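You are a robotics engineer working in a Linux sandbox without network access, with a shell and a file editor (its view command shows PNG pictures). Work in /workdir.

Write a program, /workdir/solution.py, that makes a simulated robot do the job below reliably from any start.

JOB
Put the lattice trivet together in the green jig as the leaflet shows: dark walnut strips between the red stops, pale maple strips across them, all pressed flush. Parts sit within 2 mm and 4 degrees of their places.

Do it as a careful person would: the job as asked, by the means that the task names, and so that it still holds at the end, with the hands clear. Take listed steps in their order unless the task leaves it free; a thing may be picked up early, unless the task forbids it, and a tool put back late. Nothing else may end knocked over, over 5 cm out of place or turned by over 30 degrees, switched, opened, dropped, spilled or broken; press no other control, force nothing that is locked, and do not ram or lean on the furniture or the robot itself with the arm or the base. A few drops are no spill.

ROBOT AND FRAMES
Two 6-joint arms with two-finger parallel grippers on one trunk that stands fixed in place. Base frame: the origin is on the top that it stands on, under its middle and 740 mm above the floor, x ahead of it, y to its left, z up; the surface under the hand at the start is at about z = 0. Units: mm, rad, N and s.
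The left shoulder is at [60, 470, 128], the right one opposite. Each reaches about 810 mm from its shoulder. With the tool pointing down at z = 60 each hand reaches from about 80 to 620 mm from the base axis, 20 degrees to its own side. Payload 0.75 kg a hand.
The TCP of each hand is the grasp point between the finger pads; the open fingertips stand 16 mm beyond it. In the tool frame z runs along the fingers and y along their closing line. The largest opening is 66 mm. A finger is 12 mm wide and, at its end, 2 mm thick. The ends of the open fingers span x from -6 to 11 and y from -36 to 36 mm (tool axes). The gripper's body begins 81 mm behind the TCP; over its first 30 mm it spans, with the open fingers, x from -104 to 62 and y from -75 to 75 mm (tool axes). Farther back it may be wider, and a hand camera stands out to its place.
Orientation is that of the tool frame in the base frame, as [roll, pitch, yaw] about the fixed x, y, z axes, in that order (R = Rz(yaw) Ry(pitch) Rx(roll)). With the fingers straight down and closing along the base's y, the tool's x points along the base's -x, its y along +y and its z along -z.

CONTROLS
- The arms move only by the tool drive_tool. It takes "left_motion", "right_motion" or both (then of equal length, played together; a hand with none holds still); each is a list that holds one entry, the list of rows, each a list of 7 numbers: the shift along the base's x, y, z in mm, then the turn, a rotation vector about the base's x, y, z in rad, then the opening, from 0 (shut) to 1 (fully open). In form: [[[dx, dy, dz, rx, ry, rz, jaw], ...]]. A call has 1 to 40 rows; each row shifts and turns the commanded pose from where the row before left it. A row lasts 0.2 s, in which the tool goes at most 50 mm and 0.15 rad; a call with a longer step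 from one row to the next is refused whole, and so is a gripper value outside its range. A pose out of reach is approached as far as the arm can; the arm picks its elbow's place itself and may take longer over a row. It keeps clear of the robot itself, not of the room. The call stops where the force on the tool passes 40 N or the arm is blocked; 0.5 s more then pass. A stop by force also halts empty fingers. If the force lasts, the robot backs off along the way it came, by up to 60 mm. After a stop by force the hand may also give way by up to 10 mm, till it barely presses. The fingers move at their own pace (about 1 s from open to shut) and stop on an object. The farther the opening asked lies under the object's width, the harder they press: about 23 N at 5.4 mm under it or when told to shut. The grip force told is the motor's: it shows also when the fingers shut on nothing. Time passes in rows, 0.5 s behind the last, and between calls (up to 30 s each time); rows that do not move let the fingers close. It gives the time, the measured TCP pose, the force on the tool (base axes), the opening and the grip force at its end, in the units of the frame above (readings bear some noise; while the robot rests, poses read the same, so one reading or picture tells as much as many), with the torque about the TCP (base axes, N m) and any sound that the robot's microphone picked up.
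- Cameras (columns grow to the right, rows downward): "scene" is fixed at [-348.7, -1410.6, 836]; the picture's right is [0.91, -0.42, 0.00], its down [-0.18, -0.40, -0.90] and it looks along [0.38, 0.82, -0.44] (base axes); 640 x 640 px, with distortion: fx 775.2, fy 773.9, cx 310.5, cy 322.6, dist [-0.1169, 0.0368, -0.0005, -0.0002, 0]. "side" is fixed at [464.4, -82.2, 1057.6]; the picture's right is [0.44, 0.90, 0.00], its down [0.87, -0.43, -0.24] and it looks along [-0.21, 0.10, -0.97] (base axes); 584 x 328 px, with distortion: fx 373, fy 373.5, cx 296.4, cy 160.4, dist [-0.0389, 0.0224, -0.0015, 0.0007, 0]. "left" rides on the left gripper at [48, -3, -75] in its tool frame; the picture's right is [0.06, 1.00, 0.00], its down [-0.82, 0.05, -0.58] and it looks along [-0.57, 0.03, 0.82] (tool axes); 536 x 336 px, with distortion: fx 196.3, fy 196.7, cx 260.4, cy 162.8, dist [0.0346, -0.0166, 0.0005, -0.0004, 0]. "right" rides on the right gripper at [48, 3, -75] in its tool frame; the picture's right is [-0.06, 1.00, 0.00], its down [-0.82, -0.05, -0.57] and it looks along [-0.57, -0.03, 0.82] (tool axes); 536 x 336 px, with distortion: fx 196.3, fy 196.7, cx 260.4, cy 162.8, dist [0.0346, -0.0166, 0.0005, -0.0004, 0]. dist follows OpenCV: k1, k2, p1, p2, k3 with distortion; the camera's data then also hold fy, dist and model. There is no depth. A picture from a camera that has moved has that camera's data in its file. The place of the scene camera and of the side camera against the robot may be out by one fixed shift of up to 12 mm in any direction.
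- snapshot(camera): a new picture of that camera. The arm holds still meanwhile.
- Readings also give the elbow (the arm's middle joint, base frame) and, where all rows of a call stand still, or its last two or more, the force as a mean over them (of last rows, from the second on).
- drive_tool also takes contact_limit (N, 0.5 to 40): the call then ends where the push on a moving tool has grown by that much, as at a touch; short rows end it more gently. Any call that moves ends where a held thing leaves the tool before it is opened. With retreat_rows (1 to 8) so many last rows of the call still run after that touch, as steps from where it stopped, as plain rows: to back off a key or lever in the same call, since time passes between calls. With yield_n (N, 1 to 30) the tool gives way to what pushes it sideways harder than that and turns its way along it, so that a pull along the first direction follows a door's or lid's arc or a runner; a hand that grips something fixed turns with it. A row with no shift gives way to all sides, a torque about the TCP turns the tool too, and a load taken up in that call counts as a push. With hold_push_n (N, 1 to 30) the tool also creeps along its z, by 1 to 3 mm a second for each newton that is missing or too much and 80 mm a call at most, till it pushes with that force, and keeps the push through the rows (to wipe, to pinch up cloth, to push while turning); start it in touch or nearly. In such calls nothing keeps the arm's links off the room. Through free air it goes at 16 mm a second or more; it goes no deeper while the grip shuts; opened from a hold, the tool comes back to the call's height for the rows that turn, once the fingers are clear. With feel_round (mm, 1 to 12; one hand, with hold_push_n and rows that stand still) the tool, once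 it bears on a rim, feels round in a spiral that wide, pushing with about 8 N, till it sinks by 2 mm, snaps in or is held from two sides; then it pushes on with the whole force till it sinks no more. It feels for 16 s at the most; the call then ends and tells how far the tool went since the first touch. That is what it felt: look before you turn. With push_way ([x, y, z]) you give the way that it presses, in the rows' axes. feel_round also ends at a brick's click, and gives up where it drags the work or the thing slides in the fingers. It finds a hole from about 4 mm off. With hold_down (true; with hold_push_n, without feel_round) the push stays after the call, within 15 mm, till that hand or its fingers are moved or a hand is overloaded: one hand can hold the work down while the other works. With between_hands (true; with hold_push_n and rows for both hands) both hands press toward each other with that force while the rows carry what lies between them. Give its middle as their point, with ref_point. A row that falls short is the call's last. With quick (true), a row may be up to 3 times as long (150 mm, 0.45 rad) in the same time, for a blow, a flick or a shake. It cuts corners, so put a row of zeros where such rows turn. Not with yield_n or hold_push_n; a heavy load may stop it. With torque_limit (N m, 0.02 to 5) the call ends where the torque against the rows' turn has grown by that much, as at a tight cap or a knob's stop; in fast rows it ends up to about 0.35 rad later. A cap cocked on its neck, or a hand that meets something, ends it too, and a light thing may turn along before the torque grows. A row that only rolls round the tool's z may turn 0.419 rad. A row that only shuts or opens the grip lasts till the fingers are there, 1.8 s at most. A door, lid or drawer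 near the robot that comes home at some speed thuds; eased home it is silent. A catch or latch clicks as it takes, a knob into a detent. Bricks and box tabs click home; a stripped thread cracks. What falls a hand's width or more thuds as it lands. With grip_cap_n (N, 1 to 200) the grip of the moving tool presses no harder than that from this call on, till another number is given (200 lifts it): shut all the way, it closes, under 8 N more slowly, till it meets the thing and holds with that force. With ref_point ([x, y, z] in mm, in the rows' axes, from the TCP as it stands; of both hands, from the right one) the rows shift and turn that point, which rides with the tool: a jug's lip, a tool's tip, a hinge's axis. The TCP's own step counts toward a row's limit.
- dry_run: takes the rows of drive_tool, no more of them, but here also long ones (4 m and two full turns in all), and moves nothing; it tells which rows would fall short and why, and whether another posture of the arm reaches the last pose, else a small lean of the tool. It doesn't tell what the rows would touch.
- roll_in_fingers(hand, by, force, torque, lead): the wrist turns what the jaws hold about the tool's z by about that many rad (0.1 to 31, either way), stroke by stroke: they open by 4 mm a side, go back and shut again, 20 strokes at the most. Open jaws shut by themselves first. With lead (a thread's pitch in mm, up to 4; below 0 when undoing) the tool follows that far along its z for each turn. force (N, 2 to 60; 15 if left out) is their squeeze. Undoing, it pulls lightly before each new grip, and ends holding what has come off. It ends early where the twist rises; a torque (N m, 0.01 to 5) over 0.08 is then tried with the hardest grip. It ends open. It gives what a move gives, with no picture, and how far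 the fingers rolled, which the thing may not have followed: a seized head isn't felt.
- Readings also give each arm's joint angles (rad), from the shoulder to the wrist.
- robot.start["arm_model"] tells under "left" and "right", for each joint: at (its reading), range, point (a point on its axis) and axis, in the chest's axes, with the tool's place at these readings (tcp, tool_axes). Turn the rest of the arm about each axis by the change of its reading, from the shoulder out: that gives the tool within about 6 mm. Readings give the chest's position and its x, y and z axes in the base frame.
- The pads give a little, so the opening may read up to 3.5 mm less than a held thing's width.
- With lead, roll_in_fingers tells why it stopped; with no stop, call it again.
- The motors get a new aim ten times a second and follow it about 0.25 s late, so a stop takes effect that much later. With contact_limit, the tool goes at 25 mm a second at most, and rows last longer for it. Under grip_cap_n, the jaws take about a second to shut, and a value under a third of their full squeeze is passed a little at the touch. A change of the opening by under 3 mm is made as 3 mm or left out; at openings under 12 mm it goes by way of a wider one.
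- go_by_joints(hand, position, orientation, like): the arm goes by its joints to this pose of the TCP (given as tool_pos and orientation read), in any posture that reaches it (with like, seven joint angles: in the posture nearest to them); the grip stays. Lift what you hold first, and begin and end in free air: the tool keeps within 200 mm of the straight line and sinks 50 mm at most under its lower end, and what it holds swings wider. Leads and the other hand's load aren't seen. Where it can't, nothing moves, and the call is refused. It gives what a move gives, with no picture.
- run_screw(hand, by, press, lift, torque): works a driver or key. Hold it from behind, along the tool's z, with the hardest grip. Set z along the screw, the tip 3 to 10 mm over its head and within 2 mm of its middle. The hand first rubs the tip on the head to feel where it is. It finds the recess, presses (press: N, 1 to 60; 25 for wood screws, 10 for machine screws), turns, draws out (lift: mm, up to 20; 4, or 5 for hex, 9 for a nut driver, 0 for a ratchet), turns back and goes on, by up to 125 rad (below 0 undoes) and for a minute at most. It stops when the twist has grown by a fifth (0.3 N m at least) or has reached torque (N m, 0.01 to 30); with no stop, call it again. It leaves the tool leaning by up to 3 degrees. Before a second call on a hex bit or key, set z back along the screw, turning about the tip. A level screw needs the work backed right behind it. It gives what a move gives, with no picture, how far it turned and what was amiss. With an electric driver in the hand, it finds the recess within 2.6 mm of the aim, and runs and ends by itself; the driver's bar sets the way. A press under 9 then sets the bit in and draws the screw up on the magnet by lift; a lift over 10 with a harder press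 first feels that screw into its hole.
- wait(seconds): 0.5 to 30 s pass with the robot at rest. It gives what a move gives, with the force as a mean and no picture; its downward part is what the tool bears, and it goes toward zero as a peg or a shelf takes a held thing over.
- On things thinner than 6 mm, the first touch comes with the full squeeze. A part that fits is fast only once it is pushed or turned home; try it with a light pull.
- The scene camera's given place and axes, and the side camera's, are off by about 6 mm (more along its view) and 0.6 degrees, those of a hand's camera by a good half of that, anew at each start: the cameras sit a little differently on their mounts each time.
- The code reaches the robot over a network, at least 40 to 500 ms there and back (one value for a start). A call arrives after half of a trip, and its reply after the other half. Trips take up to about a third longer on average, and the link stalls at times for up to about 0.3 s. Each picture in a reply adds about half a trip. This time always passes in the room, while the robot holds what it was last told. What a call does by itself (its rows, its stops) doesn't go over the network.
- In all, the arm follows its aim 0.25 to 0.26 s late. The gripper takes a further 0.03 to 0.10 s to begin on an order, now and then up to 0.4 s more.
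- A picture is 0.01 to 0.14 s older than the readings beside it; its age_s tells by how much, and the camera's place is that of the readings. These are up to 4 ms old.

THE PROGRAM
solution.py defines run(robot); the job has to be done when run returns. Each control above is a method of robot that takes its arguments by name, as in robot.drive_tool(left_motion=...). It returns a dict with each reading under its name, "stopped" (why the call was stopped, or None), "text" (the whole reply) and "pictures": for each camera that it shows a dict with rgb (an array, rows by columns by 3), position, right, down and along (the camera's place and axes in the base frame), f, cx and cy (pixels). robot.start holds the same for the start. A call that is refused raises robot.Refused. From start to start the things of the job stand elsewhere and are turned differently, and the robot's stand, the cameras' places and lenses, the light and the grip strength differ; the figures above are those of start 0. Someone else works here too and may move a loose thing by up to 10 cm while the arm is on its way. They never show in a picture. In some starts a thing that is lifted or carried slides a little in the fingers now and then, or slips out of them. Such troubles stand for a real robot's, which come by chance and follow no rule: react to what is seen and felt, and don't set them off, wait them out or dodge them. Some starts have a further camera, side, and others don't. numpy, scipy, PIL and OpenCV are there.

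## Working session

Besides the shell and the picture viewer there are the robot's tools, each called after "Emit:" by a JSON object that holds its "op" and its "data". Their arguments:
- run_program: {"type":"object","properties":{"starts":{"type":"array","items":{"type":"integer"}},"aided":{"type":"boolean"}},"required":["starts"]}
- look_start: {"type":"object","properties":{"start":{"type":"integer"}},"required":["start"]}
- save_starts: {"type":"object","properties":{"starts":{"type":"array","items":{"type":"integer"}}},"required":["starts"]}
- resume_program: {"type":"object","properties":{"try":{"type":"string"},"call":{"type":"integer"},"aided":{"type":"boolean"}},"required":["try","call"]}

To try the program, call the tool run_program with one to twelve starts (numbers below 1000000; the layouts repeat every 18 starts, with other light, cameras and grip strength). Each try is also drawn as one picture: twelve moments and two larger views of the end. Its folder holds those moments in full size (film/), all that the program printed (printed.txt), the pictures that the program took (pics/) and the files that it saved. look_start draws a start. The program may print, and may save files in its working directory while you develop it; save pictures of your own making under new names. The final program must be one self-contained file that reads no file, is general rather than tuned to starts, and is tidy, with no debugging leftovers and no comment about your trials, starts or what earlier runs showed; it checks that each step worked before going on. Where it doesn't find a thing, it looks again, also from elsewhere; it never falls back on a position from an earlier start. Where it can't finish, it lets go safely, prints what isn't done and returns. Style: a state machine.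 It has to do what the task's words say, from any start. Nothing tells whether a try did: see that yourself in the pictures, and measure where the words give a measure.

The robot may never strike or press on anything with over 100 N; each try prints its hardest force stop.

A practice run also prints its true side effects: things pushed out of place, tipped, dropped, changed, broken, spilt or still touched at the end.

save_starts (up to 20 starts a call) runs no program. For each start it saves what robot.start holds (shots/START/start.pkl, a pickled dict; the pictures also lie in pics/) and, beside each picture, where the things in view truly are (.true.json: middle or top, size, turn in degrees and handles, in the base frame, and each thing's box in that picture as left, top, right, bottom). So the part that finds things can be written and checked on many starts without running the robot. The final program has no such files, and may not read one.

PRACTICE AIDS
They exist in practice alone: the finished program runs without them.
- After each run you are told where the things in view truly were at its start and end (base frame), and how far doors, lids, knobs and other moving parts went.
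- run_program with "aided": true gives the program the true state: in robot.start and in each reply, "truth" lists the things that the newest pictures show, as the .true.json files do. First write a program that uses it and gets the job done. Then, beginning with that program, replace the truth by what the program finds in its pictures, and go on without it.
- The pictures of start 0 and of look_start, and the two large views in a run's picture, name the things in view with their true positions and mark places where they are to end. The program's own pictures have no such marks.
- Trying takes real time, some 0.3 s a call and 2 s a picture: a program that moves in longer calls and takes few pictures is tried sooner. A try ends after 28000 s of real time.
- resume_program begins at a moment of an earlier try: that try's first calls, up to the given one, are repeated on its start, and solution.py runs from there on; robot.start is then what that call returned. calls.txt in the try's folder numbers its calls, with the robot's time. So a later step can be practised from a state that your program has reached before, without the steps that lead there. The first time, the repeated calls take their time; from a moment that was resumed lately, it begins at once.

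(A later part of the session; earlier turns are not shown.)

```bash
cd /workdir; cat dev/p5.py
```

```text
# ---------------------------------------------------------------- planning

CARRY_HEIGHT, LANE = 69.0, PLATE_HALF + 12
GRIP_OPENING, GRIP_DEPTH = 28.0, 3.0
# A fallen strip is set on its edge at this roll and pushed over: opening, way sideways and way up, stage by stage.
TIPPING = 53 * DEG
TIPPING_STROKE = ((0, 6, -4), (21, 15, -4), (27, 25, 2))
# How far behind a strip's middle the fingers may take it.  The first place keeps both ends in the
# camera's view and lies between two crossing strips; the others do for a move on the bench.
GRIP_PLACES = {LONG: (63, 21, 95, -21), SHORT: (21, 52, -21)}
LEAN_COSTS = {0.0: 0, 10 * DEG: 1, 20 * DEG: 2.5, -12 * DEG: 2}
GRIPPER_CORNERS = np.array(box_corners((-104, 70), (-75, 75), (-81,)))
# Places round the jig, as x, y and heading in degrees: where a strip may be put down,
# and, for either side, where the camera looks for strips, first and then further.
PARKING = [*itertools.product(range(-240, -40, 40), range(-300, 301, 60), [90]),
           *itertools.product((-120, -60, 0), (*range(-365, -160, 40), *range(165, 370, 40)), [0])]
FIRST_VIEWS = [(-50, 240, 0), (-50, 300, -90), (-50, 420, 0)]
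FURTHER_VIEWS = [(-110, 240, 0), (-110, 180, -45), (-50, 300, -45), (70, 480, -45), (-50, 60, -90),
                 (-50, 180, -90), (10, 360, 45), (-170, 0, -90), (0, 20, 0)]


@dataclass
class Move:
    """One arm takes a strip's bed from start to goal, by a way of poses at carrying height.

    hold is the tool's pose on that bed, roll the quarter turns by which the strip lies rolled on it.
    """
    cost: float
    arm: Arm
    strip: Strip
    start: np.ndarray
    hold: np.ndarray
    roll: int
    goal: np.ndarray = None
    slot: Slot = None
    way: list = None


def view_pose(point, yaw, height, lean, back=48.0):
    """A pose of the tool whose camera has a point on the bench in view between the fingers."""
    return fingers_at(level(*point[:2], height, yaw) @ frame((-back, 0, 0)), lean)


def views_of(strip, height, lean):
    """Poses of the tool that show a strip: from its two ends and from its two sides."""
    point, yaw = strip.pose[:3, 3], heading(strip.pose)
    return [view_pose(point, yaw + quarter * QUARTER, height + 30 * (quarter % 2), lean, -20 if quarter % 2 else 48)
            for quarter in range(4)]


def meets_backdrop(jig, tool):
    """Whether the gripper's body comes near the leaflet, which leans back behind the jig, or the wall beyond."""
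    x, y, z = apply(inverse(jig) @ tool, GRIPPER_CORNERS).T
    return bool((x > PLATE_HALF + np.where(abs(y) < 250, 12 + 0.35 * z, 135)).any())


def rim_gaps(jig, tool):
    """How far outside the plate's rim the two fingertips stand when they are opened for a grip."""
    tips = apply(inverse(jig) @ tool, [TIP + (0, side * GRIP_OPENING / 2, 0) for side in (-1, 1)])
    return abs(tips[:, :2]).max(1) - PLATE_HALF


def effort(arm, tool, jig):
    """How awkward a pose of the tool is for an arm; infinite where it won't do."""
    stretch, twist = arm.stretch(raised(tool, max(0, 85 - tool[2, 3]))), abs(arm.twist(tool)) / DEG
    out = np.linalg.norm(tool[:2, 3] - arm.shoulder[:2])
    if stretch > REACH or twist > 160 or out < 130 or meets_backdrop(jig, tool):
        return np.inf
    return max(0, stretch - 530) / 12 + max(0, twist - 90) / 25 + max(0, 220 - out) / 20


def grips(bench, strip, spare):
    """The ways to take hold of a strip, as moves without a goal; with spare, also at the other places."""
    found = []
    places = GRIP_PLACES[strip.length][:None if spare else 1]
    for start, place, lean in itertools.product((strip.bed(), strip.bed() @ HALF_TURN), places, LEAN_COSTS):
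        roll = 0 if strip.is_askew() else strip.at(strip.facing(start[:3, 0])).roll
        hold = fingers_at(frame((-place, 0, -1 if roll else -GRIP_DEPTH - strip.is_askew())), lean)
        cost = LEAN_COSTS[lean] + 3 * (place != places[0]) + 3 * bench.clashes(start @ hold, GRIP_OPENING, strip)
        for arm in bench.arms:
            found.append(Move(cost + effort(arm, start @ hold, bench.jig), arm, strip, start, hold, roll))
    return [move for move in found if move.cost < np.inf]


def taken_to(bench, moves, place, slot=None):
    """The moves with a place as their goal, either way round.  A fallen strip is tipped toward upright."""
    found = []
    for move, goal in itertools.product(moves, (place, place @ HALF_TURN)):
        goal = rolled(raised(goal, 2.3 * bool(move.roll)), -np.sign(move.roll) * TIPPING)
        cost = move.cost + 1.5 * effort(move.arm, goal @ move.hold, bench.jig)
        if cost < np.inf:
            found.append(replace(move, cost=cost, goal=goal, slot=slot))
    return found


def moves_into(bench, strip, slots):
    """The moves that take a strip straight into one of the slots."""
    moves = grips(bench, strip, False) if strip.is_upright() else []
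    return [move for slot in slots if slot.kind == strip.kind
            for move in taken_to(bench, moves, slot.strip(bench.jig).pose, slot)]


def is_free_place(bench, parked, strip):
    """Whether a strip may be parked there: clear of the jig, the robot and the other strips."""
    line = parked.line()
    return (abs(apply(inverse(bench.jig), line)[:, :2]).max(1).min() > PLATE_HALF + 30 and line[:, 0].min() > 30
            and parked.distance(np.zeros(3)) > 100 and all(parked.distance(arm.shoulder) > 140 for arm in bench.arms)
            and all(other is strip or other.distance(line).min() > 35 for other in bench.loose)
            and all(parked.distance(place) > 30 for place in bench.barred))


def moves_aside(bench, strip, moves, slots):
    """The moves with a free place on the bench as their goal, rated also by the way on from there."""
    found = []
    for x, y, yaw in PARKING:
        parked = strip.at(bench.jig @ level(x, y, HEIGHT / 2 - PLATE_TOP, yaw * DEG))
        if is_free_place(bench, parked, strip):
            onward = min((move.cost for move in moves_into(bench, parked, slots)), default=50)
            extra = 7 + onward + np.linalg.norm(gap(parked.pose, strip.pose)[:2]) / 150
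            found += [replace(move, cost=move.cost + extra) for move in taken_to(bench, moves, parked.pose)]
    return found


def tipping_stages(goal, hold):
    """The tool's poses after it has set a strip on its edge: the stroke, then back and upright."""
    stroke = [frame(np.r_[way * goal[:2, 2] / np.sin(TIPPING), up]) @ goal @ hold for _, way, up in TIPPING_STROKE]
    return [*stroke, drawn_back(stroke[-1], 35), level(*goal[:2, 3], 70, heading(goal)) @ hold]


def has_room(bench, move):
    """Whether the leaning hand stays over the work area and clear of other things while it tips a strip over."""
    tools = [move.goal @ move.hold, raised(tipping_stages(move.goal, move.hold)[2], -2)] if move.roll else []
    return not any(bench.clashes(tool, GRIP_OPENING, move.strip) or meets_backdrop(bench.jig, tool)
                   or abs(apply(inverse(bench.jig) @ tool, RAIL_POINTS)[:, 1]).max() > 410 for tool in tools)


def aloft(bed):
    return level(*bed[:2, 3], CARRY_HEIGHT, heading(bed))


def routed(bench, move):
    """The move with each of its ways: straight, and by the lane on either side of the jig.

    A strip that slides in the fingers hangs down at its far end.  That does no harm while it passes along
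    the walnut strips, so it should turn and go across them in a lane, and there keep back from the leaflet.
    """
    jig, half = bench.jig, move.strip.length / 2
    ends = [inverse(jig) @ aloft(end) for end in (move.start, move.goal)]
    turns = abs(wrap(heading(move.start) - heading(move.goal))) > 20 * DEG
    for side in (0, -1, 1):
        halves = []
        for end in ends:
            out = side * max(0, LANE + half * max(turns, abs(end[1, 0])) - side * end[1, 3])
            back = max(0, end[0, 3] + half - PLATE_HALF + 8) * (turns or end is ends[0] and abs(end[0, 0]) > 0.5)
            shifts = dict.fromkeys([(0, 0, 0), (0, out, 0), (-back, out, 0)])
            halves.append([jig @ frame(shift) @ end for shift in shifts])
        way = halves[0] + halves[1][::-1]
        yield replace(move, way=way, cost=move.cost + way_cost(bench, move, way) + (bool(move.slot) and not side))


def way_cost(bench, move, way):
    """Rates a way by its length, by the arm's effort and by how far the strip sweeps across the lattice."""
    tools = [bed @ move.hold for bed in way]
    passed = [tool for leg in itertools.pairwise(tools) for tool in move.arm.line(*leg, 30, inverse(move.hold))]
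    beds = [way[0]] + [tool @ inverse(move.hold) for tool in passed]
    lines = np.array([move.strip.at(bed).line() for bed in beds])
    x, y, _ = np.moveaxis(apply(inverse(bench.jig), lines), -1, 0)
    if ((x > np.maximum(PLATE_HALF + 30, x[0].max() + 5)) & (abs(y) < 230)).any():
        return np.inf
    over = np.zeros(x.shape, bool)
    for slot in bench.filled:
        over |= slot.strip(bench.jig).distance(lines) < WIDTH
    sweep = (abs(np.diff(x, axis=0)) * (over[1:] | over[:-1])).max(1).sum()
    length = np.linalg.norm(np.diff(lines.mean(1), axis=0), axis=1).sum()
    return length / 200 + sweep / 12 + max(effort(move.arm, tool, bench.jig) for tool in passed) / 3


# ---------------------------------------------------------------- the job

MOST_SETBACKS = 16


def is_seated(strip, goal):
    """Whether a strip has gone so far into its slot that pressing will do the rest."""
    along, across, up = strip.miss(goal).T
    # A maple strip that is half way down is held and guided by its notches.
    leeway, proud = (1.6, (2.2, 5)) if strip.wood == WALNUT else (4, 5)
    return (up < proud).all() and abs(across).max() < 1.6 and abs(along).max() < leeway


def press_points(strip):
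    """The points on a strip's top where it is pressed: toward its near end and toward its far end."""
    place = GRIP_PLACES[strip.length][0]
    return apply(strip.pose, [(x, 0, HEIGHT / 2) for x in (-place, place)])


class State(Enum):
    CALIBRATE = auto()
    SURVEY = auto()
    PLAN = auto()
    GRIP = auto()
    SHOVE = auto()
    CARRY = auto()
    SET_ASIDE = auto()
    SEAT = auto()
    PRESS = auto()
    CHECK = auto()
    RECOVER = auto()
    GIVE_UP = auto()
    FINISH = auto()
    END = auto()


class Job:
    """The state machine.  Each state is a method that returns the next state."""

    def __init__(self, robot):
        self.robot = robot
        self.arms = [Arm(robot, "left"), Arm(robot, "right")]
        self.bench = Bench(self.arms)
        self.active = None      # the arm that is not at its rest
        self.move = None        # the move in hand
        self.held = None        # the strip in the fingers, in the tool frame
        self.lost = []          # strips to be looked for, where they were last
        self.slot = None        # the slot to be pressed, and the points at which
        self.presses = []
        self.unchecked = []     # filled slots that have to be looked at
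        self.pressed = []       # slots pressed since their strip was last laid in
        self.failed_grips = []
        self.setbacks = []      # for each one, how many slots were filled then

    def run(self):
        state = State.CALIBRATE
        while state is not State.END:
            DEBUG.state(self, state)  #DBG
            try:
                state = getattr(self, state.name.lower())()
            except (Stopped, self.robot.Refused, np.linalg.LinAlgError) as trouble:
                state = self.setback(f"{state.name}: {trouble}", State.RECOVER)

    def setback(self, text, state):
        """Reports a trouble and goes on with a state, unless the job no longer gets on."""
        print(text)
        self.setbacks.append(len(self.bench.filled))
        return state if self.setbacks.count(self.setbacks[-1]) <= MOST_SETBACKS else State.GIVE_UP

    def doubt_lattice(self):
        """Marks the top layer for a check.  Maple strips that lie right hold the walnut ones right."""
        filled = self.bench.filled
        self.unchecked = [slot for slot in filled if slot.wood == MAPLE] or list(filled)

    # -------- moving an empty hand

    def rest_pose(self, arm):
        return fingers_at(level(*(arm.shoulder[:2] + (220, -20 * arm.side)), 170, 0))

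    def use(self, arm):
        """Makes room for an arm: the other one goes to its rest."""
        other = self.active
        if other not in (None, arm) and not self.travel(other, self.rest_pose(other)):
            other.go(raised(other.pose, 80))
            other.jump(self.rest_pose(other))
        self.active = arm

    def travel(self, arm, goal):
        """Takes an empty hand to a pose above everything on the bench; tells whether there was a way."""
        self.use(arm)
        start = arm.pose
        stages = [arm.within_reach(raised(pose, 85 - pose[2, 3])) for pose in (start, goal) if pose[2, 3] < 80]
        if start[2, 3] < 60:
            stages.insert(0, raised(start, 65 - start[2, 3]))
        route = arm.route([*stages, goal], 42)
        if not arm.can_follow(route):
            return False
        arm.follow(arm.path(route))
        return True

    def visit(self, tools, opening, exact=False):
        """Takes a hand to one pose after another, the handiest first; yields the arm and the pose.

        Unless exact, a pose may be shifted into an arm's reach.
        """
        options = []
        for (index, tool), arm in itertools.product(enumerate(tools), self.arms):
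            pose = tool if exact else arm.within_reach(tool)
            cost = effort(arm, pose, self.bench.jig) + np.linalg.norm(gap(pose, tool)) / 15
            if cost < 12:
                options.append((cost, index, arm, pose))
        while options:
            options.sort(key=lambda option: option[0] + 4 * (option[2] is not self.active)
                         + 2 * np.linalg.norm(gap(option[3], option[2].pose)[3:]))
            _, index, arm, pose = options.pop(0)
            arm.opening = opening
            if self.travel(arm, pose):
                options = [option for option in options if option[1] != index]
                yield arm, pose

    def looks(self, tools):
        """Yields the picture and the camera's pose from one pose of the tool after another."""
        for arm, _ in self.visit(tools, FULL_OPENING):
            yield self.bench.look(arm)

    # -------- handling a strip

    def is_holding(self):
        """Whether the fingers stand as they do on the strip, be it held askew."""
        return (HEIGHT if self.move.roll % 2 else WIDTH) - 3.6 < self.move.arm.width < np.hypot(WIDTH, HEIGHT) + 1.5

    def choose(self, moves):
        """Takes up the cheapest move that the robot can make; tells whether there was one."""
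        def cost(move):
            return move.cost + (move.arm is not self.active)

        roomy = itertools.islice((move for move in sorted(moves, key=cost) if has_room(self.bench, move)), 40)
        moves = [each for move in roomy for each in routed(self.bench, move) if each.cost < np.inf]
< truncated lines 318-420 >
...p(arm.pose, raised(above, -35))[:3], "F", arm.force)  #DBG
            height = apply(arm.pose, TIP)[2]
            arm.push(0, 0)
            arm.go(raised(arm.pose, 25), speed=10)
            return height
        return 0

    def reopen(self, slot, strip):
        """Counts a slot as empty again, and its strip as loose or, if it is not given, as lost."""
        self.unchecked = [other for other in self.unchecked if other != slot]
        self.bench.filled.remove(slot)
        if strip:
            self.bench.loose.append(strip.at(strip.pose))
        else:
            self.lost.append(slot.strip(self.bench.jig))
        return self.setback(f"The {slot} is not in its place.", State.PLAN)

    # -------- states

    def calibrate(self):
        """Finds each camera's mount and the jig, and from views of the jig the joints' offsets."""
        bench = self.bench
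        for arm in self.arms if not self.setbacks else ():
            bench.sight_jig(arm, Picture(self.robot.start["pictures"][arm.hand]))
            arm.jump(self.rest_pose(arm))
        for arm, y in itertools.product(self.arms, (0, 120, -120)):
            if bench.jig is None and self.travel(arm, arm.within_reach(view_pose((300, y), 0, 220, -15 * DEG))):
                bench.sight_jig(arm, arm.picture())
        if bench.jig is None:
            return self.setback("The jig is not to be seen.", State.CALIBRATE)
        for arm in self.arms:
            middle, seen = bench.jig[:3, 3] + (-20, 20 * arm.side, 0), 0
            for yaw, height, lean in ((45, 150, -10), (90, 90, 0), (0, 70, 0), (50, 70, 10)):
                pose = view_pose(middle, -arm.side * yaw * DEG, height + 10 * len(self.setbacks), lean * DEG)
                seen += self.travel(arm, arm.within_reach(pose)) and bench.sight_jig(arm, arm.picture())
                DEBUG.note("calib", arm.hand, seen, arm.offsets / DEG, bench.jig[:3, 3], heading(bench.jig) / DEG)  #DBG
            if seen < 2:
                return self.setback(f"The {arm.hand} camera does not see the jig.", State.CALIBRATE)
        return State.SURVEY

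    def survey(self):
        """Looks round till every strip is accounted for, beginning where one was lost."""
        bench, shift = self.bench, (0, 25, -25)[len(self.setbacks) % 3]     # after a setback, from other places
        rounds = [views_of(strip, 130 + shift, -10 * DEG) for strip in self.lost]
        for views in (FIRST_VIEWS, FURTHER_VIEWS):
            rounds.append([view_pose(apply(bench.jig, (x, y * side + shift, 0)), side * yaw * DEG, 230, -15 * DEG)
                           for x, y, yaw in views for side in (-1, 1)])
        for picture, camera in itertools.chain.from_iterable(map(self.looks, rounds)):
            bench.spot(picture, camera, fallen=bool(self.setbacks))
            if not any(map(bench.lacks, KIT)):
                break
        self.lost = []
        return State.PLAN

    def plan(self):
        """Chooses what comes next: a search, a strip that has strayed onto the jig, a check, or the next strip."""
        if self.lost:
            return State.CHECK if self.unchecked else State.SURVEY
        bench, slots = self.bench, self.bench.open_slots()
        strips = [strip for strip in bench.loose if bench.is_on_jig(strip) or strip.is_raised()]
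        strips = [strip for strip in strips if strip.pose[2, 3] > max(other.pose[2, 3] for other in strips) - 7]
        for strip, slot in itertools.product(strips, slots):
            miss = abs(strip.miss(slot.strip(bench.jig).pose))
            lies_over = strip.kind == slot.kind and strip.is_upright() and (miss < (2.5, 2, 9)).all()
            if lies_over and self.pressed.count(slot) < 2:
                bench.loose.remove(strip)
                self.slot, self.presses = slot, press_points(strip)
                return State.PRESS
        if not strips and self.unchecked:
            return State.CHECK
        if not strips and not slots:
            return State.FINISH
        strips = strips or [strip for strip in bench.loose if strip.kind == slots[0].kind]
        moves = [move for strip in strips for move in moves_into(bench, strip, slots)]
        if min((move.cost for move in moves), default=np.inf) > 7 or self.failed_grips:
            moves += [move for strip in strips for move in moves_aside(bench, strip, grips(bench, strip, True), slots)]
        for move, tool in itertools.product(moves, self.failed_grips):
            move.cost += 6 * (np.linalg.norm(gap(move.start @ move.hold, tool) * (1, 1, 1, 30, 30, 30)) < 15)
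        if self.choose(moves):
            return State.GRIP
        bench.loose = []
        return self.setback("No strip for the next slot is in sight and in reach.", State.SURVEY)

    def grip(self):
        """Looks at the strip from above and from close by, and takes it if it still lies as it did."""
        move, bench = self.move, self.bench
        arm, strip = move.arm, move.strip.at(move.strip.facing(move.start[:3, 0]))
        self.failed_grips.append(move.start @ move.hold)
        arm.opening = FULL_OPENING
        if not self.travel(arm, arm.within_reach(drawn_back(move.start @ move.hold, 80, 20))):
            return self.setback("There is no way to the strip.", State.PLAN)
        bench.loose.remove(move.strip)
        self.lost, fallen = [strip], strip.is_fallen()
        insist = len(self.failed_grips) > 3     # a fallen strip that keeps fitting badly is taken as it comes
        for look, doubt in enumerate((5, 2.5, 2, 2)):
            fitted = bench.find_again(arm, strip, doubt, fallen)
            if fallen:
                found = fitted.is_borne_out() or fitted.support > 0.6 and (insist or fitted.likeness > 0.9)
            else:
                found = fitted.is_borne_out() and (look or any(fitted.ends))
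            if not found:
                return self.setback("The strip no longer lies as it did.", State.SURVEY)
            if not (insist or move.strip.is_askew()) and (fitted.is_askew() or (fitted.roll - move.roll) % 4):
                bench.loose.append(fitted)
                self.lost = []
                return self.setback("The strip lies on another side than it seemed to.", State.PLAN)
            strip = fitted if fallen else strip.at(fitted.bed())
            tool = strip.bed() @ move.hold
            off = gap(tool, arm.pose)
            DEBUG.note("grip", fitted.pose[:3, 3], off * [1, 1, 1, 57, 57, 57])  #DBG
            if (abs(off[:3] @ tool[:3, :3]) < (4, 3.5, 35)).all():
                break
            arm.opening = GRIP_OPENING
            arm.go(drawn_back(tool, 24), speed=20)
        if apply(tool, TIP)[2] < PLATE_TOP - 1 and rim_gaps(bench.jig, tool).min() < 2 + 2 * len(self.failed_grips):
            self.move = replace(move, start=strip.bed())
            return State.SHOVE
        for _ in range(2):
            arm.go(tool, speed=8)
            if abs(gap(tool, arm.pose)[2]) < 2:
                break
        arm.set_opening(0)
        DEBUG.note("width", arm.width, gap(tool, arm.pose) * [1, 1, 1, 57, 57, 57])  #DBG
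        if not self.is_holding():
            self.let_go()
            return self.setback("The fingers did not close on the strip as they should.", State.SURVEY)
        self.held = strip.at(inverse(raised(move.hold, arm.pose[2, 3] - tool[2, 3])))
        self.lost, self.failed_grips = [], []
        if bench.is_on_jig(strip):
            self.doubt_lattice()
        return State.CARRY

    def shove(self):
        """Frees a strip that lies close beside the plate: a finger slides off the rim and pushes it away."""
        arm, tool = self.move.arm, self.move.start @ self.move.hold
        way = 1 if rim_gaps(self.bench.jig, tool).argmax() else -1
        tool = raised(tool, PLATE_TOP - 2.5 - apply(tool, TIP)[2])
        arm.go(tool, tool @ frame((0, 28 * way, 0)), speed=5, free=False)
        arm.go(raised(arm.pose, 30), speed=12)
        self.failed_grips = []
        return self.setback("A strip has been pushed clear of the plate.", State.SURVEY)

    def carry(self):
        """Lifts the strip and takes it, low, to above its goal; looks at it before the last leg to a slot."""
        move, held = self.move, self.held.pose
        arm = move.arm
        arm.go(aloft(arm.pose @ held) @ inverse(held), speed=15, about=held)
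        if move.way[1:-1]:
            arm.go(*(bed @ inverse(held) for bed in move.way[1:-1]), speed=28, about=held)
        if self.is_holding():
            if move.slot and not self.is_ready_to_seat():
                return self.put_aside("The strip has shifted in the fingers.")
            arm.go(move.way[-1] @ inverse(self.held.pose), speed=28, about=self.held.pose)
        if not self.is_holding():
            return self.setback("The strip has left the fingers.", State.RECOVER)
        return State.SEAT if move.slot else State.SET_ASIDE

    def set_aside(self):
        """Puts the strip down on the bench.  A fallen one is set on its edge and pushed over."""
        arm, goal, strip = self.move.arm, self.move.goal, self.held
        arm.go(raised(goal, 14) @ inverse(strip.pose), speed=20, about=strip.pose)
        self.bring(raised(goal, -1), speed=5, free=False)
        arm.push(2, 4)
        if not self.move.roll:
            # One that was held askew may fall to either side.
            (self.bench.loose if arm.width < WIDTH + 1.5 else self.lost).append(strip.at(goal))
            self.let_go()
            return State.PLAN
        *stroke, back, upright = tipping_stages(arm.pose @ strip.pose, inverse(strip.pose))
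        self.held, self.lost = None, [strip.at(goal)]
        for tool, (opening, _, _) in zip(stroke, TIPPING_STROKE):
            arm.opening = opening
            arm.follow(arm.path([tool] * 3), free=False)
            DEBUG.note("tip", gap(arm.pose, tool)[:3], "F", arm.force)  #DBG
        arm.go(back, upright, speed=15)
        return self.setback("A fallen strip has been tipped over.", State.SURVEY)

    def seat(self):
        """Lines the strip up over its slot by sight, lowers it, and looks whether it has gone in."""
        move, bench = self.move, self.bench
        arm, goal, slot = move.arm, move.goal, move.slot
        walnut = slot.wood == WALNUT
        hover, aim = (10 if walnut else 24), goal
        if walnut:
            # The fingers can push it down the chamfer of the near stop, and of the blocks beside an outer row.
            aim = frame(-0.5 * goal[:3, 0] - 0.6 * int(slot.row / 2) * bench.jig[:3, 0]) @ goal
        for _ in range(6):
            # A little aside from the slot, no edge of the jig lies close behind the strip's end.
            self.bring(raised(goal, hover + 5) @ frame((6, 0, 0)), speed=15)
            if not self.is_ready_to_seat():
                return self.put_aside("The strip has shifted in the fingers.")
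            self.line_up(raised(aim, hover))
            self.land(aim, walnut)
            seen = self.watch(((0.2, 0.1, 0.3), (0.1, 1.5, 0.1)))
            if seen is not None: DEBUG.note("down", slot.wood, seen.miss(goal).ravel(), "F", arm.force)  #DBG
            if seen and is_seated(seen, goal):
                self.let_go()
                # The fingers have pushed the near end down; a maple strip's far end always needs a press.
                proud = seen.miss(goal)[:, 2] > (2.2, 1.2 if walnut else -np.inf)
                self.slot, self.presses, self.pressed = slot, press_points(seen.at(goal))[proud], []
                return State.PRESS
            arm.go(raised(arm.pose, hover - self.felt_miss(goal)[:, 2].min()), speed=10)
        return self.put_aside(f"The {slot} does not go in.")

    def press(self):
        """Presses the strip flush with the shut fingertips."""
        bench, slot = self.bench, self.slot
        bench.filled.append(slot)
        self.pressed.append(slot)
        self.unchecked = [slot, *self.unchecked]
        if slot.length == SHORT and not any(other.length == SHORT for other in bench.open_slots()):
            self.doubt_lattice()
        force = 8 if slot.wood == WALNUT else 14 + 6 * self.pressed.count(slot)
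        heights = [self.press_at(point, force) for point in self.presses]
        if max(heights, default=0) > PLATE_TOP + HEIGHT + 4.5:
            return self.reopen(slot, None)
        return State.CHECK

    def check(self):
        """Looks at a filled slot till one view shows its strip in place; else the strip counts as loose."""
        bench, slot = self.bench, self.unchecked[0]
        astray = []
        for picture, camera in self.looks(views_of(slot.strip(bench.jig), 75, 0)):
            for each in set(self.unchecked):
                strip = bench.measure(picture, camera, each)
                DEBUG.note("check", str(each), strip and strip.miss(each.strip(bench.jig).pose).ravel())  #DBG
                if strip and (abs(strip.miss(each.strip(bench.jig).pose)) < (1.5, 1.4, 2.4)).all():
                    self.unchecked = [other for other in self.unchecked if other != each]
                elif strip and each == slot:
                    astray.append(strip)
            if slot not in self.unchecked:
                return State.PLAN
        return self.reopen(slot, max(astray, key=lambda strip: strip.shown * strip.support ** 4, default=None))

    def recover(self):
        """After a stop or a loss: lifts the hand, then puts its strip aside or goes to look for it."""
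        arm = self.active
        if not self.bench.sightings or arm is None:
            return State.CALIBRATE
        DEBUG.note("RECOVER", arm.hand, arm.width, arm.pose[:3, 3], arm.force)  #DBG
        if self.held and not self.is_holding():
            self.held, self.lost = None, [self.held.at(arm.pose @ self.held.pose)]
        if not self.held:
            with suppress(Stopped):
                arm.set_opening(GRIP_OPENING)
        arm.lift_off(max(20, 95 - arm.pose[2, 3]))
        if self.held:
            self.bench.barred.append(self.move.goal[:3, 3])
            return self.put_aside("The strip is put aside.")
        self.doubt_lattice()
        return State.PLAN

    def give_up(self):
        """Puts down what is held and tells what is left undone."""
        with suppress(Stopped, self.robot.Refused):
            if self.held and self.is_holding():
                self.put_aside("Giving up.")
                self.carry()
                self.set_aside()
        for slot in itertools.chain(*STEPS):
            if slot not in self.bench.filled or slot in self.unchecked:
                print(f"Not done: the {slot}.")
        return self.withdraw()

    def finish(self):
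        print("All ten strips lie flush in their places.")
        return self.withdraw()

    def withdraw(self):
        with suppress(Stopped, self.robot.Refused):
            if self.active:
                self.active.set_opening(GRIP_OPENING)
                self.use(self.arms[self.active is self.arms[0]])
        return State.END


def run(robot):
    Job(robot).run()
```

```bash
cd /workdir; sed -n 315,425p dev/p5.py
```

```text
        roomy = itertools.islice((move for move in sorted(moves, key=cost) if has_room(self.bench, move)), 40)
        moves = [each for move in roomy for each in routed(self.bench, move) if each.cost < np.inf]
        for move in sorted(moves, key=cost):
            self.use(move.arm)
            tools = [bed @ move.hold for bed in (move.way[0], move.start, *move.way, move.goal)]
            tools += tipping_stages(move.goal, move.hold) if move.roll else []
            if move.arm.can_follow(move.arm.route(tools, 60, inverse(move.hold))):
                self.move = move
                DEBUG.note("move", move.arm.hand, move.cost, str(move.slot), move.start[:3, 3], heading(move.start) / DEG, move.goal[:3, 3], heading(move.goal) / DEG, move.hold[:3, 3], "roll", move.roll, "way", [apply(inverse(self.bench.jig), w[:3, 3])[:2].round().tolist() for w in move.way])  #DBG
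                return True
        return False

    def put_aside(self, reason):
        """Plans to put the held strip down on the bench, to be gripped anew."""
        arm = self.move.arm
        strip = self.held.at(arm.pose @ self.held.pose)
        holding = Move(0, arm, strip, strip.bed(), inverse(self.held.pose), self.move.roll)
        self.doubt_lattice()
        if not self.choose(moves_aside(self.bench, strip, [holding], self.bench.open_slots())):
            self.move = replace(self.move, slot=None, way=[aloft(self.move.goal)])
        return self.setback(reason, State.CARRY)

    def watch(self, *doubts):
        """Looks at the held strip and the jig; returns the strip where it is now, or None.

        Each doubt is a shift and a turn by which it may have moved in the fingers.
        """
        arm, bench = self.move.arm, self.bench
        picture, camera = bench.look(arm, self.held)
        pose = arm.pose @ self.held.pose
        for shift, turn in doubts:
            expected = self.held.at(pose, spread(pose, shift, turn, apply(arm.pose, TIP)))
            strip = track(picture, camera, expected, bench.fixed() + bench.loose)
            DEBUG.show(picture, camera, [strip], "held", pose)  #DBG
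            DEBUG.note("inhand", gap(inverse(arm.pose) @ strip.pose, self.held.pose) * [1, 1, 1, 57, 57, 57])  #DBG
            if strip.support > 0.65:
                self.held = strip.at(inverse(arm.pose) @ strip.pose)
                return strip
        return None

    def is_ready_to_seat(self):
        """Looks how the strip lies in the fingers; tells whether it can go into its slot like that."""
        move, bench = self.move, self.bench
        if move.arm.width > WIDTH + 1.5 or not self.watch(((3, 0.6, 1.5), (0.7, 2.5, 0.6)), ((8, 1, 5), (2, 7, 1.5))):
            return False
        tool = raised(move.goal, 3) @ inverse(self.held.pose)
        turned = np.linalg.norm(gap(self.held.pose, inverse(move.hold))[3:])
        return (turned < 12 * DEG and move.arm.stretch(tool) < REACH
                and not bench.clashes(tool, GRIP_OPENING, None) and not meets_backdrop(bench.jig, tool))

    def bring(self, pose, speed=8.0, free=True):
        """Takes the held strip to a pose."""
        self.move.arm.go(pose @ inverse(self.held.pose), speed=speed, free=free)

    def felt_miss(self, goal):
        """Where the held strip's ends lie from those of a goal pose, by the arm's readings."""
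        return self.held.at(self.move.arm.pose @ self.held.pose).miss(goal)

    def line_up(self, pose):
        """Approaches a pose of the held strip again and again, till it is met closely."""
        for _ in range(6):
            self.move.arm.approach(pose @ inverse(self.held.pose))
            DEBUG.note("hover", self.felt_miss(pose).ravel())  #DBG
            if (abs(self.felt_miss(pose)) < (0.9, 0.7, 2)).all():
                break

    def land(self, aim, walnut):
        """Lowers the held strip and pushes it down; harder once a maple strip's notches have taken."""
        arm = self.move.arm
        for height in (0,) if walnut else (14, 5):
            self.bring(raised(aim, height), speed=6, free=False)
            DEBUG.note("level", height, self.felt_miss(aim).ravel(), "F", arm.force)  #DBG
            if self.felt_miss(aim)[0, 2] > height + 4:
                break
        arm.push(4, 8, 8)
        DEBUG.note("pushed", self.felt_miss(aim).ravel(), "F", arm.force)  #DBG
        if not walnut and self.felt_miss(aim)[0, 2] < 6:
            for force in (12, 18):
                arm.push(force / 2, force, force)
                DEBUG.note("pushed", self.felt_miss(aim).ravel(), "F", arm.force)  #DBG

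    def let_go(self):
        arm = self.move.arm
        arm.push(0, 0)
        arm.set_opening(GRIP_OPENING)
        self.held = None
        arm.go(raised(arm.pose, 30), speed=12)

    def press_at(self, point, force):
        """Presses down on a point of the lattice; returns the height at which the fingertips came to rest."""
        bench = self.bench
        poses = [fingers_at(level(*point, heading(bench.jig) + quarter * QUARTER), lean)
                 for quarter in range(4) for lean in LEAN_COSTS]
        poses = [raised(pose, 35) for pose in poses if not meets_backdrop(bench.jig, pose)]
        for arm, above in self.visit(poses, 0, exact=True):
            bench.look(arm)
            for _ in range(3):
                arm.approach(raised(above, -27))
                DEBUG.note("over", gap(arm.pose, raised(above, -27))[:3])  #DBG
                if np.linalg.norm(gap(arm.pose, above)[:2]) < 2:
                    break
            arm.go(raised(above, -36), speed=5, free=False)
            for share in (0.6, 1):
                arm.push(share * force / 2, share * force, share * force)
                DEBUG.note("pressed", gap(arm.pose, raised(above, -35))[:3], "F", arm.force)  #DBG
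            height = apply(arm.pose, TIP)[2]
            arm.push(0, 0)
            arm.go(raised(arm.pose, 25), speed=10)
            return height
        return 0
```

```bash
cd /workdir; cp dev/v32/solution.py solution.py; grep -n -E "down |does not go|not in its|slid|left the|shifted" runs/033_start311/log.txt | cut -c1-200 | head -80
```

```text
57:   down 3 [ 2.1 -0.  -0.9  2.   0.4  5. ] F [0.4 0.2 6.7]
69:   down 3 [ 0.  -0.3 -0.7  0.   0.1 -0.5] F [ 3.2 -3.4 10.5]
101:   down 3 [ 0.3 -0.2 -0.7  0.3 -0.6  3.1] F [-1.4  1.2  7.9]
136:   down 3 [-0.4 -0.4 -0.8 -0.4 -0.5  0.5] F [ 1.1 -1.   9.2]
171:   down 3 [-0.5 -1.6 -0.9 -0.6 -1.9  1.1] F [ 0.5 -1.2  4.5]
182:   down 3 [-0.5  0.5 -1.3 -0.5  0.8 -0.5] F [ 1.8 -4.4  9.1]
217:   down 3 [-0.  -0.7 -0.2 -0.1 -1.2  2.6] F [ 2.3 -2.5  4.4]
262:The strip has shifted in the fingers.
318:   down 4 [ 3.  -1.4  5.3  2.8 -0.2 14.8] F [-1.  -1.6  4.4]
329:   down 4 [ 1.4  0.6 13.9  1.3  0.4  7. ] F [2.1 3.2 6.4]
342:   down 4 [ 1.7  1.9 14.2  1.6  1.6  7.6] F [0.9 1.  9.9]
353:   down 4 [ 0.9  1.4 14.9  0.8 -0.5  7.8] F [-1.2 -3.   8.7]
364:   down 4 [ 2.3  2.1 15.3  2.2  3.5  7.8] F [-1.8 -2.8  8.5]
379:   down 4 [ 0.5 -0.9  5.8  0.4  0.4  1.7] F [ 0.3  0.2 17.7]
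381:The long maple strip in row -1 does not go in.
422:The short walnut strip in row -2 is not in its place.
452:   down 3 [ 0.  -0.2 -1.6  0.   0.3 -0.9] F [ 1.2 -1.7 10.1]
511:   down 4 [ 3.3  2.  13.4  3.3 -0.4 15. ] F [-1.8 -2.8 10.9]
529:   down 4 [ 0.5 -0.6 -2.2  0.4 -0.   4.5] F [ 0.1  0.3 20.1]
554:The strip has shifted in the fingers.
573:CARRY: stopped in row 7 (left hand): the held thing left the tool; the commanded pose is now the measured one
618:   down 4 [ 0.  -0.1 -1.   0.  -0.4 -0.6] F [ 1.9 -1.8 18. ]
646:The strip has shifted in the fingers.
689:   down 4 [-0.1  0.4 -1.1 -0.1 -0.  -1.1] F [-1.6  4.1 17.3]
732:   down 4 [ 0.6  0.1  7.9  0.6 -0.1  6.9] F [1.  2.1 9.7]
743:   down 4 [ 0.6 -0.6  8.8  0.6 -0.9  7.2] F [0.8 0.4 2.5]
755:   down 4 [-3.   0.  14.7 -3.1 -2.  11. ] F [0.5 1.8 3.6]
760:The strip has shifted in the fingers.
796:The strip has shifted in the fingers.
847:   down 4 [-0.1  1.   9.5 -0.1  0.6 10. ] F [ 2.2  5.9 12.2]
865:   down 4 [-0.2 -0.   3.1 -0.2 -0.4  0.1] F [ 1.4  1.7 17.1]
919:   down 4 [-0.   0.5 -1.2 -0.1  0.2 -0.3] F [-0.7  1.7 18.1]
```

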